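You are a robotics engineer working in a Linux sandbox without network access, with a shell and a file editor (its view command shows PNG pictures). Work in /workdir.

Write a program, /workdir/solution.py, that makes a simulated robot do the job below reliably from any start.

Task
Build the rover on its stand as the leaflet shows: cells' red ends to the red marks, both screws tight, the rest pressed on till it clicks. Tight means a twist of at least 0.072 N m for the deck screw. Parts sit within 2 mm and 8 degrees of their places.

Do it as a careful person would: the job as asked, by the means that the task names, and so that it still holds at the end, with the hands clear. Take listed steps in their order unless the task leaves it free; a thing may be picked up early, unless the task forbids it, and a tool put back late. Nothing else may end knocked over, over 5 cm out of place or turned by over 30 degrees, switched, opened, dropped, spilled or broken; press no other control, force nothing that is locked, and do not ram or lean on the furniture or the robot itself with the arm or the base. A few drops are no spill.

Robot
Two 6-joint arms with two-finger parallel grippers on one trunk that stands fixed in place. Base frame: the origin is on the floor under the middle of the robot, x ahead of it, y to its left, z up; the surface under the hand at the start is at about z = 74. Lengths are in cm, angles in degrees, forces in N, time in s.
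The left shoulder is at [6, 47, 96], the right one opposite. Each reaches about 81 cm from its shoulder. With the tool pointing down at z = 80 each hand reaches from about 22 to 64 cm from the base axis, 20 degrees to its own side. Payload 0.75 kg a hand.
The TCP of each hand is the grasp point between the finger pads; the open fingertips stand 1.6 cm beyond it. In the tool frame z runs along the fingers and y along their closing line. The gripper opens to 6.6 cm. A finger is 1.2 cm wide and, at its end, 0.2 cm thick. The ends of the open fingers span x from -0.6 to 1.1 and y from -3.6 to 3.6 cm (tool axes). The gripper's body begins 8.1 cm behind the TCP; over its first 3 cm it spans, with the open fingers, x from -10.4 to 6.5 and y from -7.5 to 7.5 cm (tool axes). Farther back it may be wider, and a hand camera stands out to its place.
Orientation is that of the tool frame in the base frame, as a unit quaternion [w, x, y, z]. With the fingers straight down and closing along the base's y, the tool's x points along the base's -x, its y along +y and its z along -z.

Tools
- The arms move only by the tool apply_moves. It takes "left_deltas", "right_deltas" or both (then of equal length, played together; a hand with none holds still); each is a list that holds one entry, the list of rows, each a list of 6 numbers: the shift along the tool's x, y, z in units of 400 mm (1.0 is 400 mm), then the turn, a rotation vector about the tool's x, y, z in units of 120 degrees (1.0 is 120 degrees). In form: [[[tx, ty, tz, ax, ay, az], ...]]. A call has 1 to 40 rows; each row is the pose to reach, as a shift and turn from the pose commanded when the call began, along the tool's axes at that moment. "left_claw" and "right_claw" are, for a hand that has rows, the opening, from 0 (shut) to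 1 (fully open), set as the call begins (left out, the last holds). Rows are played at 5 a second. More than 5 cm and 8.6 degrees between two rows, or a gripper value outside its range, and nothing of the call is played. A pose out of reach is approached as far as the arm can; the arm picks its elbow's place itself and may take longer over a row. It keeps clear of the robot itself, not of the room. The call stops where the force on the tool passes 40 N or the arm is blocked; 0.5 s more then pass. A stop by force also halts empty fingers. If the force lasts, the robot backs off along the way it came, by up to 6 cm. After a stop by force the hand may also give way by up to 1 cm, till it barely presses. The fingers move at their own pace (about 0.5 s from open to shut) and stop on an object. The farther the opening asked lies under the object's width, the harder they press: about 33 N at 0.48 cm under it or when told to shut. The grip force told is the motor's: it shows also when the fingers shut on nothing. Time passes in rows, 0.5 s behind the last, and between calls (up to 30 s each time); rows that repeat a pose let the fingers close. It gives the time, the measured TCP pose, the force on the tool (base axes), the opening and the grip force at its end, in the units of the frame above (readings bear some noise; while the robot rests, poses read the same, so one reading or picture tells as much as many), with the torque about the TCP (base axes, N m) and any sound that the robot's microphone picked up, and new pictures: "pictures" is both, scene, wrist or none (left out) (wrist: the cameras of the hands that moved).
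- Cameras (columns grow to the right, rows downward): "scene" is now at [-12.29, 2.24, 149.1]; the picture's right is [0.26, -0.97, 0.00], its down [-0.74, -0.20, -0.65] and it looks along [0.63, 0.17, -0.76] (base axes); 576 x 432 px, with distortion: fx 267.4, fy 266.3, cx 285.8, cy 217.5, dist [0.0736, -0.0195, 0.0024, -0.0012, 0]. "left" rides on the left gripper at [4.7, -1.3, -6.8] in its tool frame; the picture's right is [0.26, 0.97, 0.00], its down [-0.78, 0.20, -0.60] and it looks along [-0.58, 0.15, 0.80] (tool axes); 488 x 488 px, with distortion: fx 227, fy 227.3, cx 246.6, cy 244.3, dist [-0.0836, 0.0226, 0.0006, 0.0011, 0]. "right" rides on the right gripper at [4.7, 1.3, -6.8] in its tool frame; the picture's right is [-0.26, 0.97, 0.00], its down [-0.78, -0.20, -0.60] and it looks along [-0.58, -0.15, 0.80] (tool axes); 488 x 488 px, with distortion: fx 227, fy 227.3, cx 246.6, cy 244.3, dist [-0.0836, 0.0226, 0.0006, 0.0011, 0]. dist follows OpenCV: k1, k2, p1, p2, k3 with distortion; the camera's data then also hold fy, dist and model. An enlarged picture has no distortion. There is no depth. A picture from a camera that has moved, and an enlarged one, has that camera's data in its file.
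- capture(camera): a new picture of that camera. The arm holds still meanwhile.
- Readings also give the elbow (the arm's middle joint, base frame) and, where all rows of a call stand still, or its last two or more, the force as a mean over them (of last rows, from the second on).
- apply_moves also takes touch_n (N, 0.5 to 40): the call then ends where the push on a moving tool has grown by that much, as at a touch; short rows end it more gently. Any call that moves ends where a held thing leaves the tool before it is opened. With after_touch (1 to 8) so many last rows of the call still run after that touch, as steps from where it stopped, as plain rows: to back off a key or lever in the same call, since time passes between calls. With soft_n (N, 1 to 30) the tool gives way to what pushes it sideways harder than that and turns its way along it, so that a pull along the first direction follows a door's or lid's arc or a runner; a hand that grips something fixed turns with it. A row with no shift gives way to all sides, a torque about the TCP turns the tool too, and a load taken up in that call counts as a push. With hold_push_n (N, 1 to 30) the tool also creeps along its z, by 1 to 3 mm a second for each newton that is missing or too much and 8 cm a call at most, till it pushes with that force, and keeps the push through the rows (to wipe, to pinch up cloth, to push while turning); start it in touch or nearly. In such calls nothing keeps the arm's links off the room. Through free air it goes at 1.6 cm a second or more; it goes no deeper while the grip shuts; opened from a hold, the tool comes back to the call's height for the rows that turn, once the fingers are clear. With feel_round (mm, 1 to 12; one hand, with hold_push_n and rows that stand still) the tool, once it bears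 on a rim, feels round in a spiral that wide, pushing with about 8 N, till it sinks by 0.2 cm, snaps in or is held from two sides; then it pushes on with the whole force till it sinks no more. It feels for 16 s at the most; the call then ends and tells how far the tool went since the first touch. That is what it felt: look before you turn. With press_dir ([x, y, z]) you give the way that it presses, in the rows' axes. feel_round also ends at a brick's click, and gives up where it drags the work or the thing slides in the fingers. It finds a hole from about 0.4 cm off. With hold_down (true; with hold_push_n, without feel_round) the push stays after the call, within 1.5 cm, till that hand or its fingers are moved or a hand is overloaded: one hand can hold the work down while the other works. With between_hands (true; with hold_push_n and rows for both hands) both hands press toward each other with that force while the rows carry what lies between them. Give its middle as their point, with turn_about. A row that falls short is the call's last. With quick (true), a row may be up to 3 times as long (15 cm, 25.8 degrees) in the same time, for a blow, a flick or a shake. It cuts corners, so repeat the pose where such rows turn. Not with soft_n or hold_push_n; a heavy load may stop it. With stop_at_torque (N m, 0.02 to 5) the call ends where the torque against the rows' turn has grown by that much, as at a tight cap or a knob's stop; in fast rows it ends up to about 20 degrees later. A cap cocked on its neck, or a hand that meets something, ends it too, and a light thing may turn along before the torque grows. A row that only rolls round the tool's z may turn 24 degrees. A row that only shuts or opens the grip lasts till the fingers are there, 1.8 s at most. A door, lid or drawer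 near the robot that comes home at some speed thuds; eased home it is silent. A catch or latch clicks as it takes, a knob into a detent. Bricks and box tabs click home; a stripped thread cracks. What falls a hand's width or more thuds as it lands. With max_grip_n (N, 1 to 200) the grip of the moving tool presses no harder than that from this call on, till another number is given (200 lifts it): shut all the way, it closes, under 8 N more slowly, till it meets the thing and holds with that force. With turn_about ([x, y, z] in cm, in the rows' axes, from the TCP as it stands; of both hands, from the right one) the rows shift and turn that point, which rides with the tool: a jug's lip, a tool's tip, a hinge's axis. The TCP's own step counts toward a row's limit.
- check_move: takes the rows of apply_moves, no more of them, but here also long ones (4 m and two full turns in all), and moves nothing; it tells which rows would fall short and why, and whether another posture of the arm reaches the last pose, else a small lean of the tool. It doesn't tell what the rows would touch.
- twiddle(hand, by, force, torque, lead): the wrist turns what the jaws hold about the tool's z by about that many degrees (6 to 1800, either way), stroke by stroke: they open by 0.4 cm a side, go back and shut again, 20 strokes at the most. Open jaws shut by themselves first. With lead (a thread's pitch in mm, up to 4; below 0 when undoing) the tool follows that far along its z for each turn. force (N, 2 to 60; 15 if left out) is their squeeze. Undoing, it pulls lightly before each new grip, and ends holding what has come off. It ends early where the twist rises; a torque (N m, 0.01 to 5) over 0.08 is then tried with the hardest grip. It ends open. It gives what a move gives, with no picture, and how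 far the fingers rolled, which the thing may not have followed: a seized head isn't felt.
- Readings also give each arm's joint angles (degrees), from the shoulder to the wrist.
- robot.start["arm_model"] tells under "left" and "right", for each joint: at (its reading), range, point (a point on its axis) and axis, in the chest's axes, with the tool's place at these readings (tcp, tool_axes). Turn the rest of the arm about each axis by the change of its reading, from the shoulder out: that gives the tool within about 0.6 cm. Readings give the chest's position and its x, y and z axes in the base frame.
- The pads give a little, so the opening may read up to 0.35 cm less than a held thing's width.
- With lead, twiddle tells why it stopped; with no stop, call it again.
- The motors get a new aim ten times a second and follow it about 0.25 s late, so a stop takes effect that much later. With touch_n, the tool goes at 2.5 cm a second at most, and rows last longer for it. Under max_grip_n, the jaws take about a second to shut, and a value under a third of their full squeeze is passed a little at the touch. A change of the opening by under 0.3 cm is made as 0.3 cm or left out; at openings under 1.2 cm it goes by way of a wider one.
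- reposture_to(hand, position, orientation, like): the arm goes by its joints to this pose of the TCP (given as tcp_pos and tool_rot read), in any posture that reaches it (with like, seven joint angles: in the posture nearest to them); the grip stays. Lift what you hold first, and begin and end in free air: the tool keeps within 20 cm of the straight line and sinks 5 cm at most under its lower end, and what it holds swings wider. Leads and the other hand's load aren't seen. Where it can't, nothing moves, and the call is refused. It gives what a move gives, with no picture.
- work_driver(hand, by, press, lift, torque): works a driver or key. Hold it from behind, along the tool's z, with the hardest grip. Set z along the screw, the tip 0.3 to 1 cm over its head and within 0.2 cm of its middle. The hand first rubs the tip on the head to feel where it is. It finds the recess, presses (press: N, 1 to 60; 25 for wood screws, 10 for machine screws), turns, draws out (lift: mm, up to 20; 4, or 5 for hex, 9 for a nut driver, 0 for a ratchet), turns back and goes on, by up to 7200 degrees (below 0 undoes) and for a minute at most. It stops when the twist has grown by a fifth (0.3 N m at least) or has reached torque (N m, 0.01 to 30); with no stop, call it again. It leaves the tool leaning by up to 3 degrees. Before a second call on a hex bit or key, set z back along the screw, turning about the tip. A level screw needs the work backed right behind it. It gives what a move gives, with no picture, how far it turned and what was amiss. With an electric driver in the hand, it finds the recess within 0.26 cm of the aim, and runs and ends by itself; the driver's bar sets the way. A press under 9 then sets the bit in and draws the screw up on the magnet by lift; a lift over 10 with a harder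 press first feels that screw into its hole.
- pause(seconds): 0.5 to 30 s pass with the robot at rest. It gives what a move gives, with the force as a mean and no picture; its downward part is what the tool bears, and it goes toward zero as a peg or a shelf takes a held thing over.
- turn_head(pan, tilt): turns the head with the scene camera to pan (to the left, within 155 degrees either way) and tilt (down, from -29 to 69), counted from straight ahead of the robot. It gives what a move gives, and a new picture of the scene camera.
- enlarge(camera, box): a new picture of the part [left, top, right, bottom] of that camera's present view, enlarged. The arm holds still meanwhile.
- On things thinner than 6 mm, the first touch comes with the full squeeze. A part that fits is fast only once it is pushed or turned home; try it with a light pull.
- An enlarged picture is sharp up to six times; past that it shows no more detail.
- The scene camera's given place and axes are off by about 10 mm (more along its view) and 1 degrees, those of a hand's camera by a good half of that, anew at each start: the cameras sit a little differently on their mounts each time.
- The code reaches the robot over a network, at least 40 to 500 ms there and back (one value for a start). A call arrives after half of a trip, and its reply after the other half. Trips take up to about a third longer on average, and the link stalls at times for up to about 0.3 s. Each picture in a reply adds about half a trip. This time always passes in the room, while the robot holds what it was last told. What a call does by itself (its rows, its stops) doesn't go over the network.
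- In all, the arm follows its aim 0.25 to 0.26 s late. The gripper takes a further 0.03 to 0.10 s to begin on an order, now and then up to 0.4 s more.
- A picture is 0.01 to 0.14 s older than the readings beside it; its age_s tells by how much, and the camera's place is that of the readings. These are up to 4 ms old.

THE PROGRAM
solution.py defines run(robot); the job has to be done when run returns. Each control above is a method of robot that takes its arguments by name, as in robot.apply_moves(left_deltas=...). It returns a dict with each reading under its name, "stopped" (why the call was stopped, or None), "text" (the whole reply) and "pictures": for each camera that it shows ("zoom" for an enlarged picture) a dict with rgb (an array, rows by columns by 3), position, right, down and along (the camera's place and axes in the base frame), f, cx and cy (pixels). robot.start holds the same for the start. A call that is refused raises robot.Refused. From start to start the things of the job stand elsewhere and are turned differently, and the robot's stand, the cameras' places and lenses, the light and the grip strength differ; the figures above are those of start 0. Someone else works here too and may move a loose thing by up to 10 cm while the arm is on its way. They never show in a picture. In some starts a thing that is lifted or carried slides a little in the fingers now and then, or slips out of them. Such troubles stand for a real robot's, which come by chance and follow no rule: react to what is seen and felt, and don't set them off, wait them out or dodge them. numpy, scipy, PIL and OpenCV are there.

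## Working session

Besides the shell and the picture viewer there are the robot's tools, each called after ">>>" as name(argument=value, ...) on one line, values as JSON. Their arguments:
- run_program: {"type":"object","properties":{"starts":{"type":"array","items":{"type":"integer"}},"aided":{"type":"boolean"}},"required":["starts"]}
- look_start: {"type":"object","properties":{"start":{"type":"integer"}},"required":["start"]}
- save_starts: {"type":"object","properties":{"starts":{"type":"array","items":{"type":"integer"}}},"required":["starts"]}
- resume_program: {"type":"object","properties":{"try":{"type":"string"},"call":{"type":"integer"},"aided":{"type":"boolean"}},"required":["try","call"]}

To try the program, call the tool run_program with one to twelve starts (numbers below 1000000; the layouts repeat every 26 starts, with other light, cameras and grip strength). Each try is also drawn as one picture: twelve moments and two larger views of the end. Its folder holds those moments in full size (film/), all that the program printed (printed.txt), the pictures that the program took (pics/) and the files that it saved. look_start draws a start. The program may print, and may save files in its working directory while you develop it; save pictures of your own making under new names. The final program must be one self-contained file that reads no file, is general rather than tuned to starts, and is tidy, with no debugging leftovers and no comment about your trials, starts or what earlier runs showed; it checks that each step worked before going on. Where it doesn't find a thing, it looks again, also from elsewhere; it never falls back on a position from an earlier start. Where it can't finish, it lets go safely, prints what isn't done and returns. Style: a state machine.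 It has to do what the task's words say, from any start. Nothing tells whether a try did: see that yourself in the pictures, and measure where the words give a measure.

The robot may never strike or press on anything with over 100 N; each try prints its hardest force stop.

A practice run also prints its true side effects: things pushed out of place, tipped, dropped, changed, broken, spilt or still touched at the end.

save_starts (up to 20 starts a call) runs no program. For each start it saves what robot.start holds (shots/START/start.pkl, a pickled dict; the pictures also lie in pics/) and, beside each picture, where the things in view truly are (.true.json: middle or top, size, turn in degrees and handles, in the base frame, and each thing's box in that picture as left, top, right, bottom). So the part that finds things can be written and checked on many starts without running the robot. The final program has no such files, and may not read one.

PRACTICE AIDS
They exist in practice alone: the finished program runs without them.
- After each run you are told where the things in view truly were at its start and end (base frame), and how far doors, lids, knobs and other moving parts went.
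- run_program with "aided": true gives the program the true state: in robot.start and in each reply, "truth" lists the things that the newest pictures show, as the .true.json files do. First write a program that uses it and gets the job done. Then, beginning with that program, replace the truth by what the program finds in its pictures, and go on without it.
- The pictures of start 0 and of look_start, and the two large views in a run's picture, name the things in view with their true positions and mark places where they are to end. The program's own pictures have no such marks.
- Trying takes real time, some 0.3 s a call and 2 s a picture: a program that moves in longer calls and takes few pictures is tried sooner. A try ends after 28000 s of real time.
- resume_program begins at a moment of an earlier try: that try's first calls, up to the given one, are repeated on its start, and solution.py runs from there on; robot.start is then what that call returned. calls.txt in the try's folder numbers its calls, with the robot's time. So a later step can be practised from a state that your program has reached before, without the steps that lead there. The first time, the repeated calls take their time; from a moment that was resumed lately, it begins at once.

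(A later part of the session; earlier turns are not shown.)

```bash
cd /workdir; cat src/g_plan.py | head -c 29000
```

```text
# ---------------------------------------------------------------- planning how to handle a part

class Seat:
    """Where a part belongs on the rover, and how it gets there: along a way, of which the stroke lies in the fit.

    It is pressed at a spot of its frame, or poked at some; with a span, the fingers open that far and grip it there anew.
    If the fit leaves no room for the fingers, the part drops the last bit."""

    def __init__(self, kind, t, stroke, spot, way=-EZ, lean=(0, 0, 0), drop=0.0, pokes=None, span=0):
        self.kind, self.pose, self.stroke, self.way, self.thrust = kind, t, stroke, way, way + lean
        self.goal, self.spot, self.pokes = shift(*-drop * way) @ t, np.array(spot, float), pokes or [spot]
        self.span = span
        self.clicks = kind not in ("motor", "cell", "deck", "screw")
        self.tips_rover = kind in ("motor", "clip", "bumper", "deck", "screw", "antenna", "wheel")
        self.burden = self.thrust * (19 if self.clicks else 8)  # N

    def rocks(self, force):
        """Turns that help the part home. One that is pressed from the side is not rocked in a way that lifts its mate."""
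        sizes = abs(self.pose[:3, :3]) @ (SHAPES[self.kind].high - SHAPES[self.kind].low)
        return [sign * axis * np.clip(14 / abs(sizes @ np.cross(axis, self.way)), 1.3, force / 4.5)
                for axis in ((EX, EY) if self.way[2] else (EZ,)) for sign in (-1, 1)]


SEATS = [Seat("motor", shift(3.6, 3.975, 1.125), 0.8, (0, 0.2, 1.125)),
         Seat("motor", shift(-3.6, 3.975, 1.125) @ spin(0, 180, 0), 0.8, (0, 0.2, -1.125)),
         *[Seat("clip", shift(3.6 * side, 2.2, 0), 2.3, (0, 0, 2.7), lean=(0, -0.1, 0), pokes=[(0, 0, 2.7), (0.5 * side, 0, 2.7)])
           for side in (1, -1)],
         Seat("cell", shift(0, -1.0, 0.925) @ spin(0, 0, 180), 0.4, (0, 0, 0.925), drop=0.45),
         Seat("cell", shift(0, -4.1, 0.925), 0.4, (0, 0, 0.925), drop=0.45),
         Seat("bumper", shift(0, -6.4, 0), 0.95, (0, -0.6, 0.6), lean=(0, 0.15, 0), span=1.4),
         Seat("deck", shift(0, 0, DECK_TOP), 0.85, (0, 0.5, 0)),
         *[Seat("screw", shift(x, y, DECK_TOP + SCREW_RISE), 0.8, (0, 0, 0.41)) for x, y in SCREW_HOLES],
         Seat("controller", shift(0, 0.89, DECK_TOP), 0.6, (0, 0, 1.17), lean=(0, -0.05, 0)),
         Seat("shield", shift(0, 0.6, DECK_TOP + 1.0), 0.6, (0, 0, 1.8), lean=(0, -0.05, 0)),
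         Seat("sonar", shift(0, -4.89, DECK_TOP), 0.7, (0, 0.13, 3.12), lean=(0, 0.15, 0)),
         Seat("antenna", shift(0, 5.08, DECK_TOP), 0.8, (0, 0, 6.0)),
         Seat("red dome", shift(2, -3.1, DECK_TOP), 0.7, (0, 0, 2.0)),
         Seat("green dome", shift(-2, -3.1, DECK_TOP), 0.7, (0, 0, 2.0)),
         *[Seat("wheel", spin(0, 90 - 90 * side, 0) @ shift(5.55, 5.95, 1.125 * side), 1.1, (1.88, 0, 0), -side * EX,
                (0, 0, -0.25)) for side in (1, -1)]]

# Spots of parts, in their frames, on which a hand can hold the rover down.
HOLDS = {"chassis": [(x, y, 0) for x in (-4.35, 4.35) for y in (-3.7, -2.5, -0.8, 0.3)],
         "deck": [(x, y, 0) for x, y in ((-0.7, -2.5), (0.7, -2.5), (0, -2.9), (-1.6, -1.7), (1.6, -1.7), (0, -0.2))],
         "shield": [(0, -0.35, 1.8)]}

# For each kind: the middle of a grip, the line on which the fingers close, the width there, and how poor a grip it is.
DOME_GRIPS = [((0, 0, 1.1), EX, 1.3, 0), ((0, 0, 1.0), EZ, 2.0, 1.5)]
GRIPS = {
    "motor": [((0, y, z), EX, 1.87, abs(y - 0.1)) for y in (0.1, 0.8, -1.6) for z in (0.35, -0.35)]
    + [((0, 0.1, 0), EZ, 2.25, 0.5)],
    "clip": [((0, 0, 1.9), EX, 3.4, 0), ((0, 0, 2.45), EY, 1.2, 0.3)] + [((x, 0, 1.35), EZ, 2.7, 1.5) for x in (-1.5, 1.5)],
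    "cell": [((x, 0, 0), EY, 1.85, 0.5 * abs(x)) for x in (0, -1, 1, -2.2, 2.2)],
    "bumper": [((x, -1.27, 1.2), EY, 0.625, 1) for x in (-0.17, 0.17, -2.4, 2.4)]
    + [((x, -0.44, 0.7), EY, 2.28, 0) for x in (-4.2, 4.2)] + [((x, 0.1, 0.7), EX, 1.4, 0.7) for x in (-4.2, 4.2)],
    "deck": [((0, y, -0.3), EX, 5.79, 0.5 * abs(y - 0.3)) for y in (0.3, -1.2, 1.8, -3.5, 4.1)],
    "screw": [((0, 0, 0.2), EX, 0.9, 0), ((0, 0, -0.43), EZ, 1.68, 2.5)],
    "controller": [((0, y, 0.65), EX, 3.8, 0.6 * abs(y)) for y in (0, -1.5, 1.5)] + [((0, 0, 0.65), EY, 5.6, 0.7)],
    "shield": [((0, 0, 0.75), EX, 3.4, 0), ((0, 0, 1.1), EY, 3.52, 0.3)],
    "sonar": [((0, 0, 0.6), EX, 2.78, 0), ((0, 0.13, 1.9), EX, 4.5, 0.4), ((0, 0.13, 1.56), EZ, 3.12, 1.5)],
    "red dome": DOME_GRIPS, "green dome": DOME_GRIPS,
    "antenna": [((0, 0, 1.1), EX, 1.57, 0), ((0, 0, 2.7), EX, 0.55, 3)],
    "wheel": [((0.93, 0, 0), EY, 5.2, 0), ((0.94, 0, 1.3), EX, 1.88, 1.0)]}
BITES = ((0, 0.25, 0), (0, 0.55, 0.2), (0, 0.02, 0.8), (0.25, 0.2, 0.5), (-0.25, 0.2, 0.5))  # sideways, deep, how poor
ROLLING = ("cell", "antenna", "red dome", "green dome")  # these shoot out of a shallow bite
SIGHT = unit((-4.4, 0, 8.5))  # from a hand's camera to its fingertips, in their frame
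PICK_SLACK, RELEASE_SLACK, HELD_GIVE, APPROACH = 1.1, 0.5, 0.12, 4.0
RELAY_COST, AWKWARD, STRAY_FORCE, STRAY_SLOPE = 5.0, 9.0, 3.5, 0.25
DRIVER_WIDTH, DRIVER_LIFT, DRIVER_WEIGHT = 4.2, 7.5, 3.0


def symmetries(kind):
    if kind in ROUND:
        return np.array([spin(*ROUND[kind] * angle) for angle in range(0, 360, 15)])
    return np.array([spin(0, 0, angle) for angle in ((0, 180) if kind in ("clip", "shield") else (0,))])


class Grasps:
    """Ways to hold a kind of part, as poses of the fingertips in the part's frame.

    Each has a width, a cost, and a depth by which the fingers may seem to cut into other things."""

    def __init__(self, kind, poses, widths, costs, gives):
        self.kind, self.poses, self.widths, self.costs, self.gives = kind, poses, widths, costs, gives

    def around(self, t):
        """The poses (symmetry, grasp) of the fingertips on a part at a pose."""
        return t @ symmetries(self.kind)[:, None] @ self.poses

    def with_that_of(self, arm):
        return Grasps(self.kind, np.vstack([self.poses, inv(arm.held())[None]]), np.r_[self.widths, arm.opening + 0.1],
                      np.r_[self.costs, 0], np.r_[self.gives, HELD_GIVE])

    def likeness(self, grasp):
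        """How alike each of the grasps is to another, from 0 to 1."""
        apart = np.linalg.norm(self.poses[:, :3, 3] - grasp[:3, 3], axis=1)
        return np.exp(-apart - 3 * np.linalg.norm(self.poses[:, :3, 2] - grasp[:3, 2], axis=1))


@functools.cache
def grasps_of(kind):
    found = []
    for middle, across, width, poor in GRIPS[kind]:
        base = pose(np.c_[np.roll(across, -1), across, np.roll(across, 1)], middle)
        for flip, angle, (side, deep, worse) in itertools.product((0, 180), range(0, 360, 10), BITES):
            tips = base @ spin(0, angle, 0) @ spin(0, 0, flip) @ shift(side, 0, deep)
            if kind in ROLLING and not across @ ROUND[kind]:
                worse += 2.5 * ramp(1 - (deep + 0.5 * abs(tips[:3, 2] @ ROUND[kind])) / 0.25)
            found.append((tips, width, poor + worse, 0.03))
    columns = [np.array(column) for column in zip(*found)]
    if kind in ("screw", "antenna"):  # seen along their axes, these don't show how they sit
        columns[2] += 3 * ramp((abs(columns[0][:, 2, :3] @ SIGHT) - 0.7) / 0.25)
    keep = gaps([Thing(kind, np.eye(4))], *hand_spheres(columns[0], columns[1] + 0.1)).min(1) > -0.03
    return Grasps(kind, *[column[keep] for column in columns])


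def way_in(tips):
    """The way on which fingertips come down to their poses: half along the fingers, half from above."""
    return APPROACH * unit(tips[..., :3, 2] - EZ)


def backed(tips, way):
    out = tips.copy()
    out[..., :3, 3] -= way
    return out


def over_table(tips, opening):
    """How high the lowest corner of the fingertips is over the table."""
    return tips[..., 2, 3] - 0.5 * abs(tips[..., 2, 0]) - (opening / 2 + 0.15) * abs(tips[..., 2, 1]) - TABLE_TOP


def shortfall(room, wanted, weight):
    return np.where(room < 0, np.inf, weight * ramp(1 - room / wanted) ** 2)


def hand_costs(arm, tips, openings, things, lead_in, gives=0.03, slack=0.0):
    """How awkward it is for an arm to work at poses (..., 4, 4) of its fingertips; infinite where it can't.

    The hand comes and goes on its usual way, and also on a lead-in, with the fingers closer by the slack."""
    shape, tips = tips.shape[:-2], tips.reshape(-1, 4, 4)
    openings, gives = (np.broadcast_to(values, shape).ravel() for values in (openings, gives))
    if len(tips) > 5000:
        halves = zip(*(np.array_split(values, 2) for values in (tips, openings, gives)))
        return np.concatenate([hand_costs(arm, t, wide, things, lead_in, give, slack) for t, wide, give in halves]).reshape(shape)
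    costs = np.full(len(tips), np.inf)
    lowest = over_table(tips, openings) + gives
    body = (tips[:, 2, :3] @ HAND_SPHERES[:, :3].T - HAND_SPHERES[:, 3]).min(1) + tips[:, 2, 3] - TABLE_TOP
    live = np.nonzero((lowest > 0) & (body > 0))[0]
    ways = [way_in(tips[live]), np.broadcast_to(lead_in, (len(live), 3))]
    joints = arm.solve(np.array([tips[live]] + [backed(tips[live], way) for way in ways]))
    margin = joint_margin(joints).min(0)
    found = (shortfall(margin, 12, 3) + shortfall(margin, 4, 8) + shortfall(lowest[live], 0.2, 1.5)
             + shortfall(body[live] - 0.4, 1.7, 4) + 0.6 * (1 + tips[live, 2, 2])
             + 4 * ramp((0.8 - tips[live, 2, :3] @ unit(arm.mount[:3, 3])) / 0.5) ** 2)
    if things:
        some = np.nonzero(found < np.inf)[0]
        room = np.inf
        for way, closer in zip(ways, (0, slack)):
            centres, radii = arm.spheres(joints[0, some], openings[live[some]] - closer, False)
            for share in (0, 0.2, 0.5, 1):
                room = np.minimum(room, gaps(things, centres - way[some, None] * share, radii))
        found[some] += (shortfall(room[:, radii == 0].min(1) + gives[live[some]], 0.4, 5)
                        + shortfall(room[:, radii > 0].min(1) - 0.2, 1.9, 7))
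    costs[live] = found
    return costs.reshape(shape)


def easiest(arms, tips, openings, penalties, things, lead_in=-2.5 * EZ):
    """Of many poses of the fingertips the least awkward one for any of some arms, as cost, arm and index."""
    best, (openings, penalties) = (np.inf, None, None), np.broadcast_arrays(openings, penalties, tips[:, 0, 0])[:2]
    for arm in arms:
        costs = hand_costs(arm, tips, openings, (), lead_in) + penalties
        for some in np.array_split(np.argsort(costs), len(costs) // 300 + 1):
            if costs[some[0]] >= best[0]:
                break
            found = hand_costs(arm, tips[some], openings[some], things, lead_in) + penalties[some]
            if found.min() < best[0]:
                best = found.min(), arm, some[found.argmin()]
    return best


class Options:
    """For each arm and grasp, the cheapest of some variants of a pose of the fingertips.

    Obstacles are taken into account only for those that come into question."""

    def __init__(self, bench, tips, openings, penalties, gives, things, lead_in=-2.5 * EZ, slack=0.0):
        self.bench, self.tips, self.things, self.lead_in, self.slack = bench, tips, things, lead_in, slack
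        self.openings, self.penalties, self.gives = (np.broadcast_to(values, tips.shape[:2]) for values in (
            np.minimum(openings, FULL_OPENING), penalties, gives))
        self.all = np.array([hand_costs(arm, tips, self.openings, (), lead_in, gives) for arm in bench.arms]) + penalties
        self.costs, self.checked, self.extra = self.all.min(1), np.zeros(self.all.shape, bool), np.zeros(self.all.shape)

    def check(self, side, grasp, rest):
        """Whether the best variant of a grasp was checked already; if not, the most promising options now are."""
        if self.checked[side, self.all[side, :, grasp].argmin(), grasp]:
            return True
        promise = np.where(self.checked[side], np.inf, self.all[side] + rest)
        promise[self.all[side, :, grasp].argmin(), grasp] = -1
        order = np.argsort(promise.ravel())[:60]
        some = np.unravel_index(order[promise.ravel()[order] < np.inf], promise.shape)
        self.all[side][some] = self.penalties[some] + self.extra[side][some] + hand_costs(
            self.bench.arms[side], self.tips[some], self.openings[some], self.things, self.lead_in, self.gives[some],
            self.slack)
        self.checked[side][some], self.costs = True, self.all.min(1)
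        return False

    def disfavour(self, side, tips, cost):
        """Gives an extra cost to the options with an arm's fingertips near a pose. False if they had it already."""
        alike = np.linalg.norm((self.tips - tips)[..., :3, :] * [1, 1, 1, 0.3], axis=(2, 3)) < 0.6
        more = np.maximum(cost * alike - self.extra[side], 0)
        self.extra[side] += more
        self.all[side] += more
        self.costs = self.all.min(1)
        return more.any()

    def chosen(self, side, grasp):
        variant = self.all[side, :, grasp].argmin()
        return self.tips[variant, grasp], self.openings[variant, grasp]


def pick_options(bench, part, grasps, shunned, things):
    """The grasps on a lying part, also askew: it then turns into line as the fingers close."""
    straight = grasps.around(part.pose)
    tips, askew = [], np.repeat([0, -12, 12, -24, 24], len(straight))[:, None]
    for angle in askew[::len(straight), 0]:
        tips.append(straight.copy())
        tips[-1][..., :3, :3] = turn(0, 0, angle) @ straight[..., :3, :3]
    tips = np.concatenate(tips)
    penalties = grasps.costs + abs(askew) / 6 + 8 * tips[..., 2, 1] ** 2 + 2 * sum(map(grasps.likeness, shunned))
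    return Options(bench, tips, grasps.widths + PICK_SLACK + abs(askew) * (0.02 + 0.008 * grasps.widths), penalties,
                   grasps.gives, things)


def pick_cost(bench, part, things):
    """How awkward it is to get any proper grasp on a part among things."""
    options = pick_options(bench, part, grasps_of(part.kind), (), things)
    while options.costs.min() < np.inf and not options.check(*np.unravel_index(options.costs.argmin(), options.costs.shape), 0):
        pass
    return options.costs.min()


def holding_options(bench, arm, grasps):
    """The one option of an arm that holds a part already, by the last of the grasps."""
    options = Options(bench, grasps.around(arm.tips() @ arm.held())[:1], arm.opening, np.inf, 0, ())
    options.checked[:], options.costs[bench.arms.index(arm), -1] = True, 0
    return options


def free_places(bench, part, count):
    """Places on the table that are well clear of everything else, spread out and near to the arms."""
    places = np.array(list(itertools.product(np.arange(24, 56.0), np.arange(-50, 51.0), [TABLE_TOP + 0.6])))
    places = places[bench.inside(places) > 0.5 * part.shape.radius - 2]
    room = gaps(bench.things([part]), places, most=7.0)
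    chosen = []
    while len(chosen) < count and len(places):
        best = (room - 0.05 * places[:, 0] - 0.03 * abs(places[:, 1])).argmax()
        chosen.append(places[best] - 0.6 * EZ)
        apart = np.linalg.norm(places - places[best], axis=1) > 8
        places, room = places[apart], room[apart]
    return chosen


class Plan:
    """The next move with a part: to its seat if one grasp will do for that, else to a place on the table."""

    def __init__(self, bench, part, seat, relays, shunned):
        self.part, self.cost, grasps = part, np.inf, grasps_of(part.kind)
        holder = next((arm for arm in bench.arms if arm.load is part), None)
        grasps = grasps.with_that_of(holder) if holder else grasps
        self.picks = (holding_options(bench, holder, grasps) if holder
                      else pick_options(bench, part, grasps, shunned, bench.things()))
        penalties = 2 * grasps.costs + 4 * sum(map(grasps.likeness, shunned))
        self.stops = [Options(bench, grasps.around(bench.rover @ seat.goal), grasps.widths + RELEASE_SLACK, penalties,
                              grasps.gives, bench.things([part]), bench.rover[:3, :3] @ seat.way * (seat.stroke + 1.5),
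                              RELEASE_SLACK)]
        if relays:
            self.add_stops(bench, grasps)
        for _ in range(300):
            moves = self.cheapest()
            if not moves or (all([options.check(side, grasp, rest) for options, side, grasp, rest in moves])
                             and self.leaves_room(bench, seat, *moves[-1][1:3])):
                break
        else:
            return
        if moves:
            (_, side, grasp, rest), (stop, *_) = moves[:2]
            self.arm, self.cost = bench.arms[side], self.picks.costs[side, grasp] + rest[grasp]
            self.grasp, self.width = grasps.poses[grasp], grasps.widths[grasp]
            tips, self.opening = self.picks.chosen(side, grasp)
            self.pick = inv(part.pose) @ tips
            self.goal, self.direct = stop.chosen(side, grasp)[0] @ inv(self.grasp), stop is self.stops[0]

    def leaves_room(self, bench, seat, side, grasp):
        """Whether a way of fitting the part stands; one that keeps the other hand from holding the rover gets dearer."""
        stop, (tips, opening) = self.stops[0], self.stops[0].chosen(side, grasp)
        if not seat.tips_rover:
            return True
        hold, _ = holding_pose(bench, bench.arms[side], [backed(tips, stop.lead_in), tips], opening,
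                               apply(bench.rover @ seat.pose, seat.spot), seat.burden)
        return hold is not None or not stop.disfavour(side, tips, 14 if seat.clicks else 7)

    def add_stops(self, bench, grasps):
        kind, others = self.part.kind, bench.things([self.part])
        for place in free_places(bench, self.part, 9):
            for rest, risk in TABLE_RESTS[kind]:
                for t in yawed(kind, [rest], place, 20):
                    room = gaps(others, apply(t, SHAPES[kind].hull)).min()
                    if room > 1:
                        tips = grasps.around(t)
                        tips = tips if upright(kind, t) or kind not in ROUND else tips[::12].copy()
                        self.stops.append(Options(bench, tips, grasps.widths + PICK_SLACK,
                                                  grasps.costs + risk + (3 - room) / 4, grasps.gives, others))

    def cheapest(self):
        """The cheapest chain of pickings and settings down, each as options, arm, grasp and the cost of the rest."""
        costs = np.array([stop.costs for stop in self.stops])
        onward = [np.r_[0, np.full(len(costs) - 1, np.inf)]]
        for _ in range(2 if len(costs) > 1 else 0):
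            carried = (costs + onward[-1][:, None, None]).min(0)
            onward.append(np.r_[0, RELAY_COST + (costs[1:] + carried).min((1, 2))])
        moves, source = [], self.picks
        for later in onward[::-1]:
            options = costs + later[:, None, None]
            total = source.costs + options.min(0)
            if total.min() == np.inf:
                return None
            side, grasp = np.unravel_index(total.argmin(), total.shape)
            stop = self.stops[options[:, side, grasp].argmin()]
            moves += [(source, side, grasp, options.min(0)[side]), (stop, side, grasp, source.costs[side])]
            if stop is self.stops[0]:
                return moves
            source = stop


class Shift:
    """A plan to pinch a part anyhow and put it down at a free place, where it is easier to get at."""

    def __init__(self, bench, part, holder=None):
        self.part, self.width, self.direct = part, None, False
        if holder:
            self.cost, self.arm, tips, self.opening = 0, holder, holder.tips(), holder.opening + PICK_SLACK
            part.pose = tips @ holder.held()
        else:
            self.cost, self.arm, tips, self.opening = self.pinch(bench, part, bench.things())
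        places, others = free_places(bench, part, 9), bench.things([part])
        if self.cost == np.inf or not places:
            self.cost = np.inf
            return
        self.pick = self.grasp = inv(part.pose) @ tips
        to_plumb = Rotation.align_vectors([-EZ], [tips[:3, 2]])[0].as_rotvec(degrees=True)
        for share in (0, 0.33, 0.67, 1):
            tipped = spin(*share * to_plumb) @ part.pose
            points = apply(tipped, part.shape.hull)
            foot = np.r_[points.mean(0)[:2], min(points[:, 2].min(), over_table(tipped @ self.grasp, self.opening) + TABLE_TOP)]
            goals = np.array([shift(*place) @ spin(0, 0, yaw) @ shift(*-foot) @ tipped
                              for place in places for yaw in range(0, 360, 10)])
            room = np.array([gaps(others, apply(t, part.shape.hull)).min() for t in goals])
            cost, _, best = easiest([self.arm], goals @ self.grasp, self.opening, shortfall(room - 0.5, 2.5, 4), others)
            if cost < np.inf:
                self.goal = goals[best]
                return
        self.cost = np.inf

    @staticmethod
    def pinch(bench, part, things):
        """The least awkward of many pinches on the middles of a part's pieces, as cost, arm, pose and opening."""
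        random, sizes = bench.random, np.diff(part.shape.bounds, axis=1)[:, 0]
        middles = np.vstack([(part.shape.bounds.mean(1) + share * sizes * np.eye(3)[sizes.argmax(1)])[sizes.min(1) > 0.3]
                             for share in (0, 0, -0.25, 0.25)])
        neighbours = [other for other in bench.loose if other is not part and other in things]
        low, high = np.array([(-180, 115, -35, -0.3, 0.1, 1.3), (360, 180, 35, 0.3, 0.55, FULL_OPENING)])

        def poses(choices):
            """Each choice holds three angles, two depths of the bite, the opening, a half turn and a piece."""
            tips = np.tile(np.eye(4), (len(choices), 1, 1))
            tips[:, :3, :3] = Rotation.from_euler("ZYZ", choices[:, :3] + choices[:, 6:7] * EZ, degrees=True).as_matrix()
            tips[:, :3, 3] = apply(part.pose, choices[:, 7:]) + (tips[:, :3, [0, 2]] @ choices[:, 3:5, None])[..., 0]
            return tips

        def best_of(arm, choices):
            tips = poses(choices)
            across = abs(tips[:, :3, 1] @ part.pose[:3, :3])
            if part.kind in ROUND:
                across = np.c_[across @ ROUND[part.kind], np.linalg.norm(across * (1 - ROUND[part.kind]), axis=1)]
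            bite = np.minimum(choices[:, 4], 0.55 - abs(choices[:, 3])) / (0.45 if part.kind in ROUND.keys() - {"screw"} else 0.3)
            jaws = tips[:, :3, 3] + np.linspace(-0.5, 0.5, 7)[:, None, None] * choices[:, 5:6] * tips[:, :3, 1]
            penalties = (8 * (1 - across.max(1)) + 8 * tips[:, 2, 1] ** 2 + 0.5 * (choices[:, 5] - 2)
                         + (20 if part.kind in ROUND else 7) * ramp(1 - bite) ** 2
                         + 16 * (0.5 - gaps(neighbours, jaws, most=0.5).min(0))
                         + 0.3 * np.linalg.norm(choices[:, 7:] - part.shape.centre, axis=1))
            cost, _, best = easiest([arm], tips, choices[:, 5], penalties, things)
            return cost, choices[best or 0]

        def drawn_by_lot(count):
            return np.c_[random.uniform(low, high, (count, 6)), random.choice((0, 180), count), random.choice(middles, count)]

        found = []
        for arm in bench.arms:
            choices = drawn_by_lot(30000)
            margins = joint_margin(arm.solve(poses(choices)))
            angles = random.choice(choices[margins >= min(-4, np.quantile(margins, 0.98)), :3], len(choices))
            cost, choice = best_of(arm, np.c_[angles, choices[:, 3:]])
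            for scale in (1, 0.6, 0.3, 0.15) * int(cost < np.inf):
                choices = np.tile(choice, (1500, 1))
                choices[1:, :6] += scale * random.normal(0, (12, 6, 10, 0.15, 0.1, 0.5), (1499, 6))
                choices[:, :6] = np.clip(choices[:, :6], low, high)
                cost, choice = best_of(arm, choices)
            found.append((cost, arm, poses(choice[None])[0], choice[5]))
        return min(found, key=lambda option: option[0])


def shift_plan(bench, part):
    """The best plan to shift a part, or, if that makes it much easier, first one that is in the way."""
    plan = Shift(bench, part)
    for other in sorted(bench.loose, key=lambda other: norm(other.centre - part.centre)):
        if plan.cost > AWKWARD and other is not part and norm(other.centre - part.centre) < 20 and other.shifts < 2:
            if Shift.pinch(bench, part, bench.things([other]))[0] + 3 < plan.cost:
                first = Shift(bench, other)
                if first.cost < plan.cost:
                    return first
    return plan


def best_plan(bench, parts, seat, shunned=()):
    """The best plan for any of some like parts; grasps like the shunned ones are avoided."""
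    best = min((Plan(bench, part, seat, False, shunned) for part in parts), key=lambda plan: plan.cost)
    if best.cost > RELAY_COST + 3:
        best = min([best] + [Plan(bench, part, seat, True, shunned) for part in parts], key=lambda plan: plan.cost)
    for part in parts:
        if best.cost == np.inf:
            holder = next((arm for arm in bench.arms if arm.load is part), None)
            best = Shift(bench, part, holder) if holder else shift_plan(bench, part)
    return best


def pressing_pose(arms, points, penalties, way, things):
    """The easiest pose of shut fingertips that press along a way on one of some points, as cost, arm, pose and point."""
    angles = np.array(list(itertools.product(range(0, 360, 20), (0, 14, 28, 40, 50, 60), range(0, 360, 30))))
    tips = np.tile(np.eye(4), (len(angles), 1, 1))
    tips[:, :3, :3] = (Rotation.align_vectors([way], [EZ])[0] * Rotation.from_euler("ZYZ", angles, degrees=True)).as_matrix()
    tips[:, :3, 3] = -np.clip(3 * tips[:, :3, 0] @ way, -0.5, 0.5)[:, None] * tips[:, :3, 0]
    awkward = angles[:, 1] ** 2 / 900 + 3 * abs(tips[:, :3, 1] @ way)
    placed = np.concatenate([shift(*point) @ tips for point in points])
    cost, arm, best = easiest(arms, backed(placed, 0.45 * way), 0, np.add.outer(penalties, awkward).ravel(), things, 2 * way)
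    return (cost, arm, placed[best], best // len(tips)) if arm else (cost, None, None, None)


def holding_spots(bench):
    return np.array([apply(thing.pose, spot) for thing in bench.fitted for spot in HOLDS.get(thing.kind, ())])


def holding_pose(bench, arm, poses, opening, place, force):
    """Where and how hard the other hand holds the rover down while an arm goes through some poses and presses at a place.

    The force, in the rover's frame, may stray; it must not tip the rover over any edge of what the stand bears."""
    spots, place = holding_spots(bench), apply(inv(bench.rover), place)
    outward, reach = BORNE[:, :2], BORNE[:, 2]
    forces = force + STRAY_FORCE * np.vstack([normals(force), -normals(force)])
    moments = ((place[2] + 0.3) * forces[:, :2] @ outward.T - forces[:, 2:] * (outward @ place[:2] - reach)).max(0)
    local = apply(inv(bench.rover), spots)
    levers = reach - local[:, :2] @ outward.T - STRAY_SLOPE * (local[:, 2:] + 0.3)
    needed = np.maximum(moments / np.maximum(levers, 0.3), 0).max(1)
    things = bench.things() + [thing for tips in poses + [backed(poses[-1], way_in(poses[-1]))]
                               for thing in obstacles(arm, arm.solve(tips), opening)]
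    _, helper, tips, best = pressing_pose([arm.partner], spots, needed / 3 + 6 * ramp(0.6 - levers.min(1)), -EZ, things)
    return (tips, np.clip(needed[best] + 5, 10, 22)) if helper else (None, 0)


def clamping_poses(bench, arm, seat):
    """Poses in which an arm grips the middle of the bumper's bar, one finger midway between the posts, as cost and pose."""
    things, tilts = [thing for thing in bench.things() if thing.kind != seat.kind], np.arange(-5, 16, 2.5)
    for yaw in (0, 180):
        tips = np.array([bench.rover @ seat.pose @ shift(0, -1.27, 3.2) @ spin(0, 0, yaw) @ spin(0, 180 - tilt, 0)
                         @ shift(0.19, 0, 2.2) for tilt in tilts])
        cost, _, best = easiest([arm], tips, seat.span, abs(tilts - 5) / 5, things)
        yield cost, tips[best or 0]


def poking_pose(bench, seat, spot):
    """The arm and the pose with which to press on a spot of a part, best so that the other hand can hold the rover."""
    found, way = [], bench.rover[:3, :3] @ seat.way
    for arm in bench.arms:
        for cost, tips in clamping_poses(bench, arm, seat) if seat.span else [
                pressing_pose([arm], [spot], [0], way, bench.things())[::2]]:
            if cost < np.inf:
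                unheld = seat.tips_rover and holding_pose(bench, arm, [tips], seat.span, spot, seat.burden)[0] is None
                found.append((cost + 14 * unheld + bench.random.random(), arm, tips))
    return min(found, key=lambda option: option[0], default=(0, None, None))[1:]


def driving_pose(bench, arm, grasp, head, start):
    """The easiest pose of the driver with its bit on a screw's head for an arm that comes from some joints, and its cost.

    The wrist should not swing the driver about on the way, and the elbow should stay bent
```

```bash
cd /workdir; cat src/g_plan.py | tail -c +29001; grep -n "CK call" runs/061_start43/notes.txt | tail -30 | head -20; grep -B12 "^lay_driver t1677" runs/061_start43/notes.txt | cut -c1-200; ls runs/061_start43
```

```text
."""
    poses = np.array([shift(*head) @ spin(0, 0, yaw) for yaw in range(0, 360, 5)])
    joints = np.nan_to_num(arm.solve(poses @ grasp))
    penalties = (abs(joints - start)[:, 3:].max(1) / 70) ** 2 + 2 * ramp((65 - joints[:, 2]) / 30) ** 2
    cost, _, best = easiest([arm], poses @ grasp, DRIVER_WIDTH, penalties, bench.things([bench.driver]))
    return poses[best or 0], cost


def laying_pose(bench, arm, grasp, part):
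    """The easiest pose of the driver on the table, away from a part, with a grasp on top and its bar free, and its cost."""
    down, things = np.round(unit(grasp[:3, 2] * [1, 1, 0])), bench.things([bench.driver])
    rest = shift(0, 0, DRIVER_WIDTH / 2) @ pose(np.array([EZ, np.cross(EZ, down), -down])) @ shift(0, 0, -14)
    poses = np.array([t for place in free_places(bench, bench.driver, 9) for t in yawed("driver", [rest], place, 20)])
    axes = poses[:, :3, 3] + np.arange(0, 23, 2)[:, None, None] * poses[:, :3, 2]
    room = np.minimum(gaps(things, axes, 2.5), bench.inside(axes) + 1).min(0)
    far = np.linalg.norm((poses @ grasp)[:, :2, 3] - SHOULDER[arm.hand][:2], axis=1) / 20
    near = 20 * ramp(1 - np.linalg.norm(axes - part.centre, axis=2).min(0) / 18)
    cost, _, best = easiest([arm], poses @ grasp, FULL_OPENING, shortfall(room - 0.5, 2.5, 6) + far + near, things)
    return poses[best or 0], cost if down @ EY >= 0 else np.inf


def hidden_by_driver(bench, part):
    """Whether a part would be much easier to get at with the driver out of its holder."""
    if bench.driver.perched or norm(part.centre - bench.holder.centre) > 20:
        return False
    return Shift.pinch(bench, part, bench.things([bench.driver]))[0] + 5 < Shift.pinch(bench, part, bench.things())[0]


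def driver_grasp(bench, heads, hidden):
    """An arm and a grasp on the driver's side with which it gets to the screws, and from which its camera sees the bit.

    If a part is hidden by the driver, the grasp also serves to lay it down."""
    found = []
    for arm, yaw, tilt, height, bite in itertools.product(bench.arms, range(0, 360, 90), range(40, 95, 10), (13.3, 15.3),
                                                          (0.9, 1.5)):
        grasp = shift(0, 0, height) @ spin(0, 0, yaw) @ spin(0, 180 - tilt, 0) @ spin(0, 0, 180) @ shift(0, 0, bite)
        eye = apply(grasp, arm.mount[:3, 3])
        cost = hand_costs(arm, (bench.driver.pose @ grasp)[None], FULL_OPENING, bench.things(), -DRIVER_LIFT * EZ)[0]
        cost += 8 * ramp((0.26 - abs(eye[:2]).max() / eye[2]) / 0.08) + (1.5 - bite)
        if bench.driver.perched:
            cost += hand_costs(arm, (bench.driver_home @ grasp)[None], FULL_OPENING, bench.things(), -DRIVER_LIFT * EZ)[0]
        if hidden and cost < np.inf:
            cost += laying_pose(bench, arm, grasp, hidden)[1]
        driver = bench.driver.pose
        for head in heads:
            if cost < np.inf:
                driver, more = driving_pose(bench, arm, grasp, head, arm.solve(driver @ grasp))
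                cost += more
        found.append((cost, arm, grasp))
    cost, arm, grasp = min(found, key=lambda option: option[0])
    if cost == np.inf:
        raise Trouble("there is no way to bring the driver to the screws")
    return arm, grasp
233:CK call 384
240:CK call 396
247:CK call 408
254:CK call 420
261:CK call 433
268:CK call 445
285:CK call 472
318:CK call 538
328:CK call 557
336:CK call 572
358:CK call 608
386:CK call 652
395:CK call 665
402:CK call 674
409:CK call 682
416:CK call 690
434:CK call 713
443:CK call 725
451:CK call 734
458:CK call 742
  check (np.float64(0.79), array([ 0.01,  0.02, -0.05, -0.96,  1.77,  0.89]))
CK call 652
choose t1636 w886 screw
take_driver t1636 w892 screw
   #202 driver 0.95 sh1.00 [   1.27    0.42    0.39    0.94    0.32 -179.19] n37 r2.5 0.2s
   #203 holder 0.92 sh0.37 [ 0.35  0.19  0.24 -0.32  0.26  0.94] n1 r1.0 0.1s
   #204 driver 0.84 sh0.92 [ 0.05 -0.09  0.07  0.22  0.28  0.09] n1 r1.0 0.1s
   #205 holder 0.89 sh0.75 [ 0.01  0.03  0.03  0.08  0.2  -0.15] n1 r1.0 0.1s
   #206 driver 0.86 sh0.85 [ 0.02  0.06 -0.06  0.15  0.   -0.77] n1 r1.0 0.1s
   #207 holder 0.90 sh0.72 [ 0.02  0.   -0.01  0.01  0.16  0.04] n1 r1.0 0.1s
CK call 665
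choose t1677 w914 screw
lay_driver t1677 w914 screw
calls.txt
ck_1003.4.pkl
ck_1036.8.pkl
ck_1079.7.pkl
ck_1113.1.pkl
ck_1184.2.pkl
ck_1342.2.pkl
ck_1392.2.pkl
ck_1433.6.pkl
ck_1518.9.pkl
ck_1635.5.pkl
ck_1677.2.pkl
ck_1702.6.pkl
ck_1717.8.pkl
ck_1733.0.pkl
ck_1781.6.pkl
ck_1816.8.pkl
ck_184.7.pkl
ck_1841.9.pkl
ck_1857.2.pkl
ck_1872.3.pkl
ck_1955.2.pkl
ck_2006.8.pkl
ck_2032.4.pkl
ck_2047.5.pkl
ck_2062.8.pkl
ck_2109.1.pkl
ck_2153.3.pkl
ck_2177.3.pkl
ck_218.2.pkl
ck_2221.2.pkl
ck_278.5.pkl
ck_290.0.pkl
ck_299.9.pkl
ck_408.5.pkl
ck_493.6.pkl
ck_558.2.pkl
ck_700.6.pkl
ck_751.0.pkl
ck_850.4.pkl
ck_906.5.pkl
ck_942.2.pkl
ck_969.1.pkl
film
film.png
notes.txt
o
pics
printed.txt
solution.py
torque.txt
```

```bash
cd /workdir; sed -n 660,690p runs/061_start43/calls.txt | cut -c1-200; grep -c . runs/061_start43/torque.txt; awk '{print $1,$2,$3}' runs/061_start43/calls.txt | head -676 | grep -c apply_moves
```

```text
660 1666.6 s apply_moves
661 1667.1 s enlarge
662 1667.9 s enlarge
663 1670.9 s apply_moves
664 1673.2 s apply_moves
665 1677.2 s apply_moves
666 1683.5 s apply_moves
667 1689.7 s apply_moves
668 1690.1 s enlarge
669 1690.9 s enlarge
670 1694.4 s apply_moves
671 1696.7 s apply_moves
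672 1699.1 s apply_moves
673 1701.4 s apply_moves
674 1702.6 s reposture_to
675 1705.0 s apply_moves
676 1705.5 s enlarge
677 1706.3 s enlarge
678 1709.5 s apply_moves
679 1711.9 s apply_moves
680 1714.3 s apply_moves
681 1716.6 s apply_moves
682 1717.8 s reposture_to
683 1720.2 s apply_moves
684 1720.7 s enlarge
685 1721.5 s enlarge
686 1724.8 s apply_moves
687 1727.1 s apply_moves
688 1729.5 s apply_moves
689 1731.8 s apply_moves
690 1733.0 s reposture_to
592
0
```

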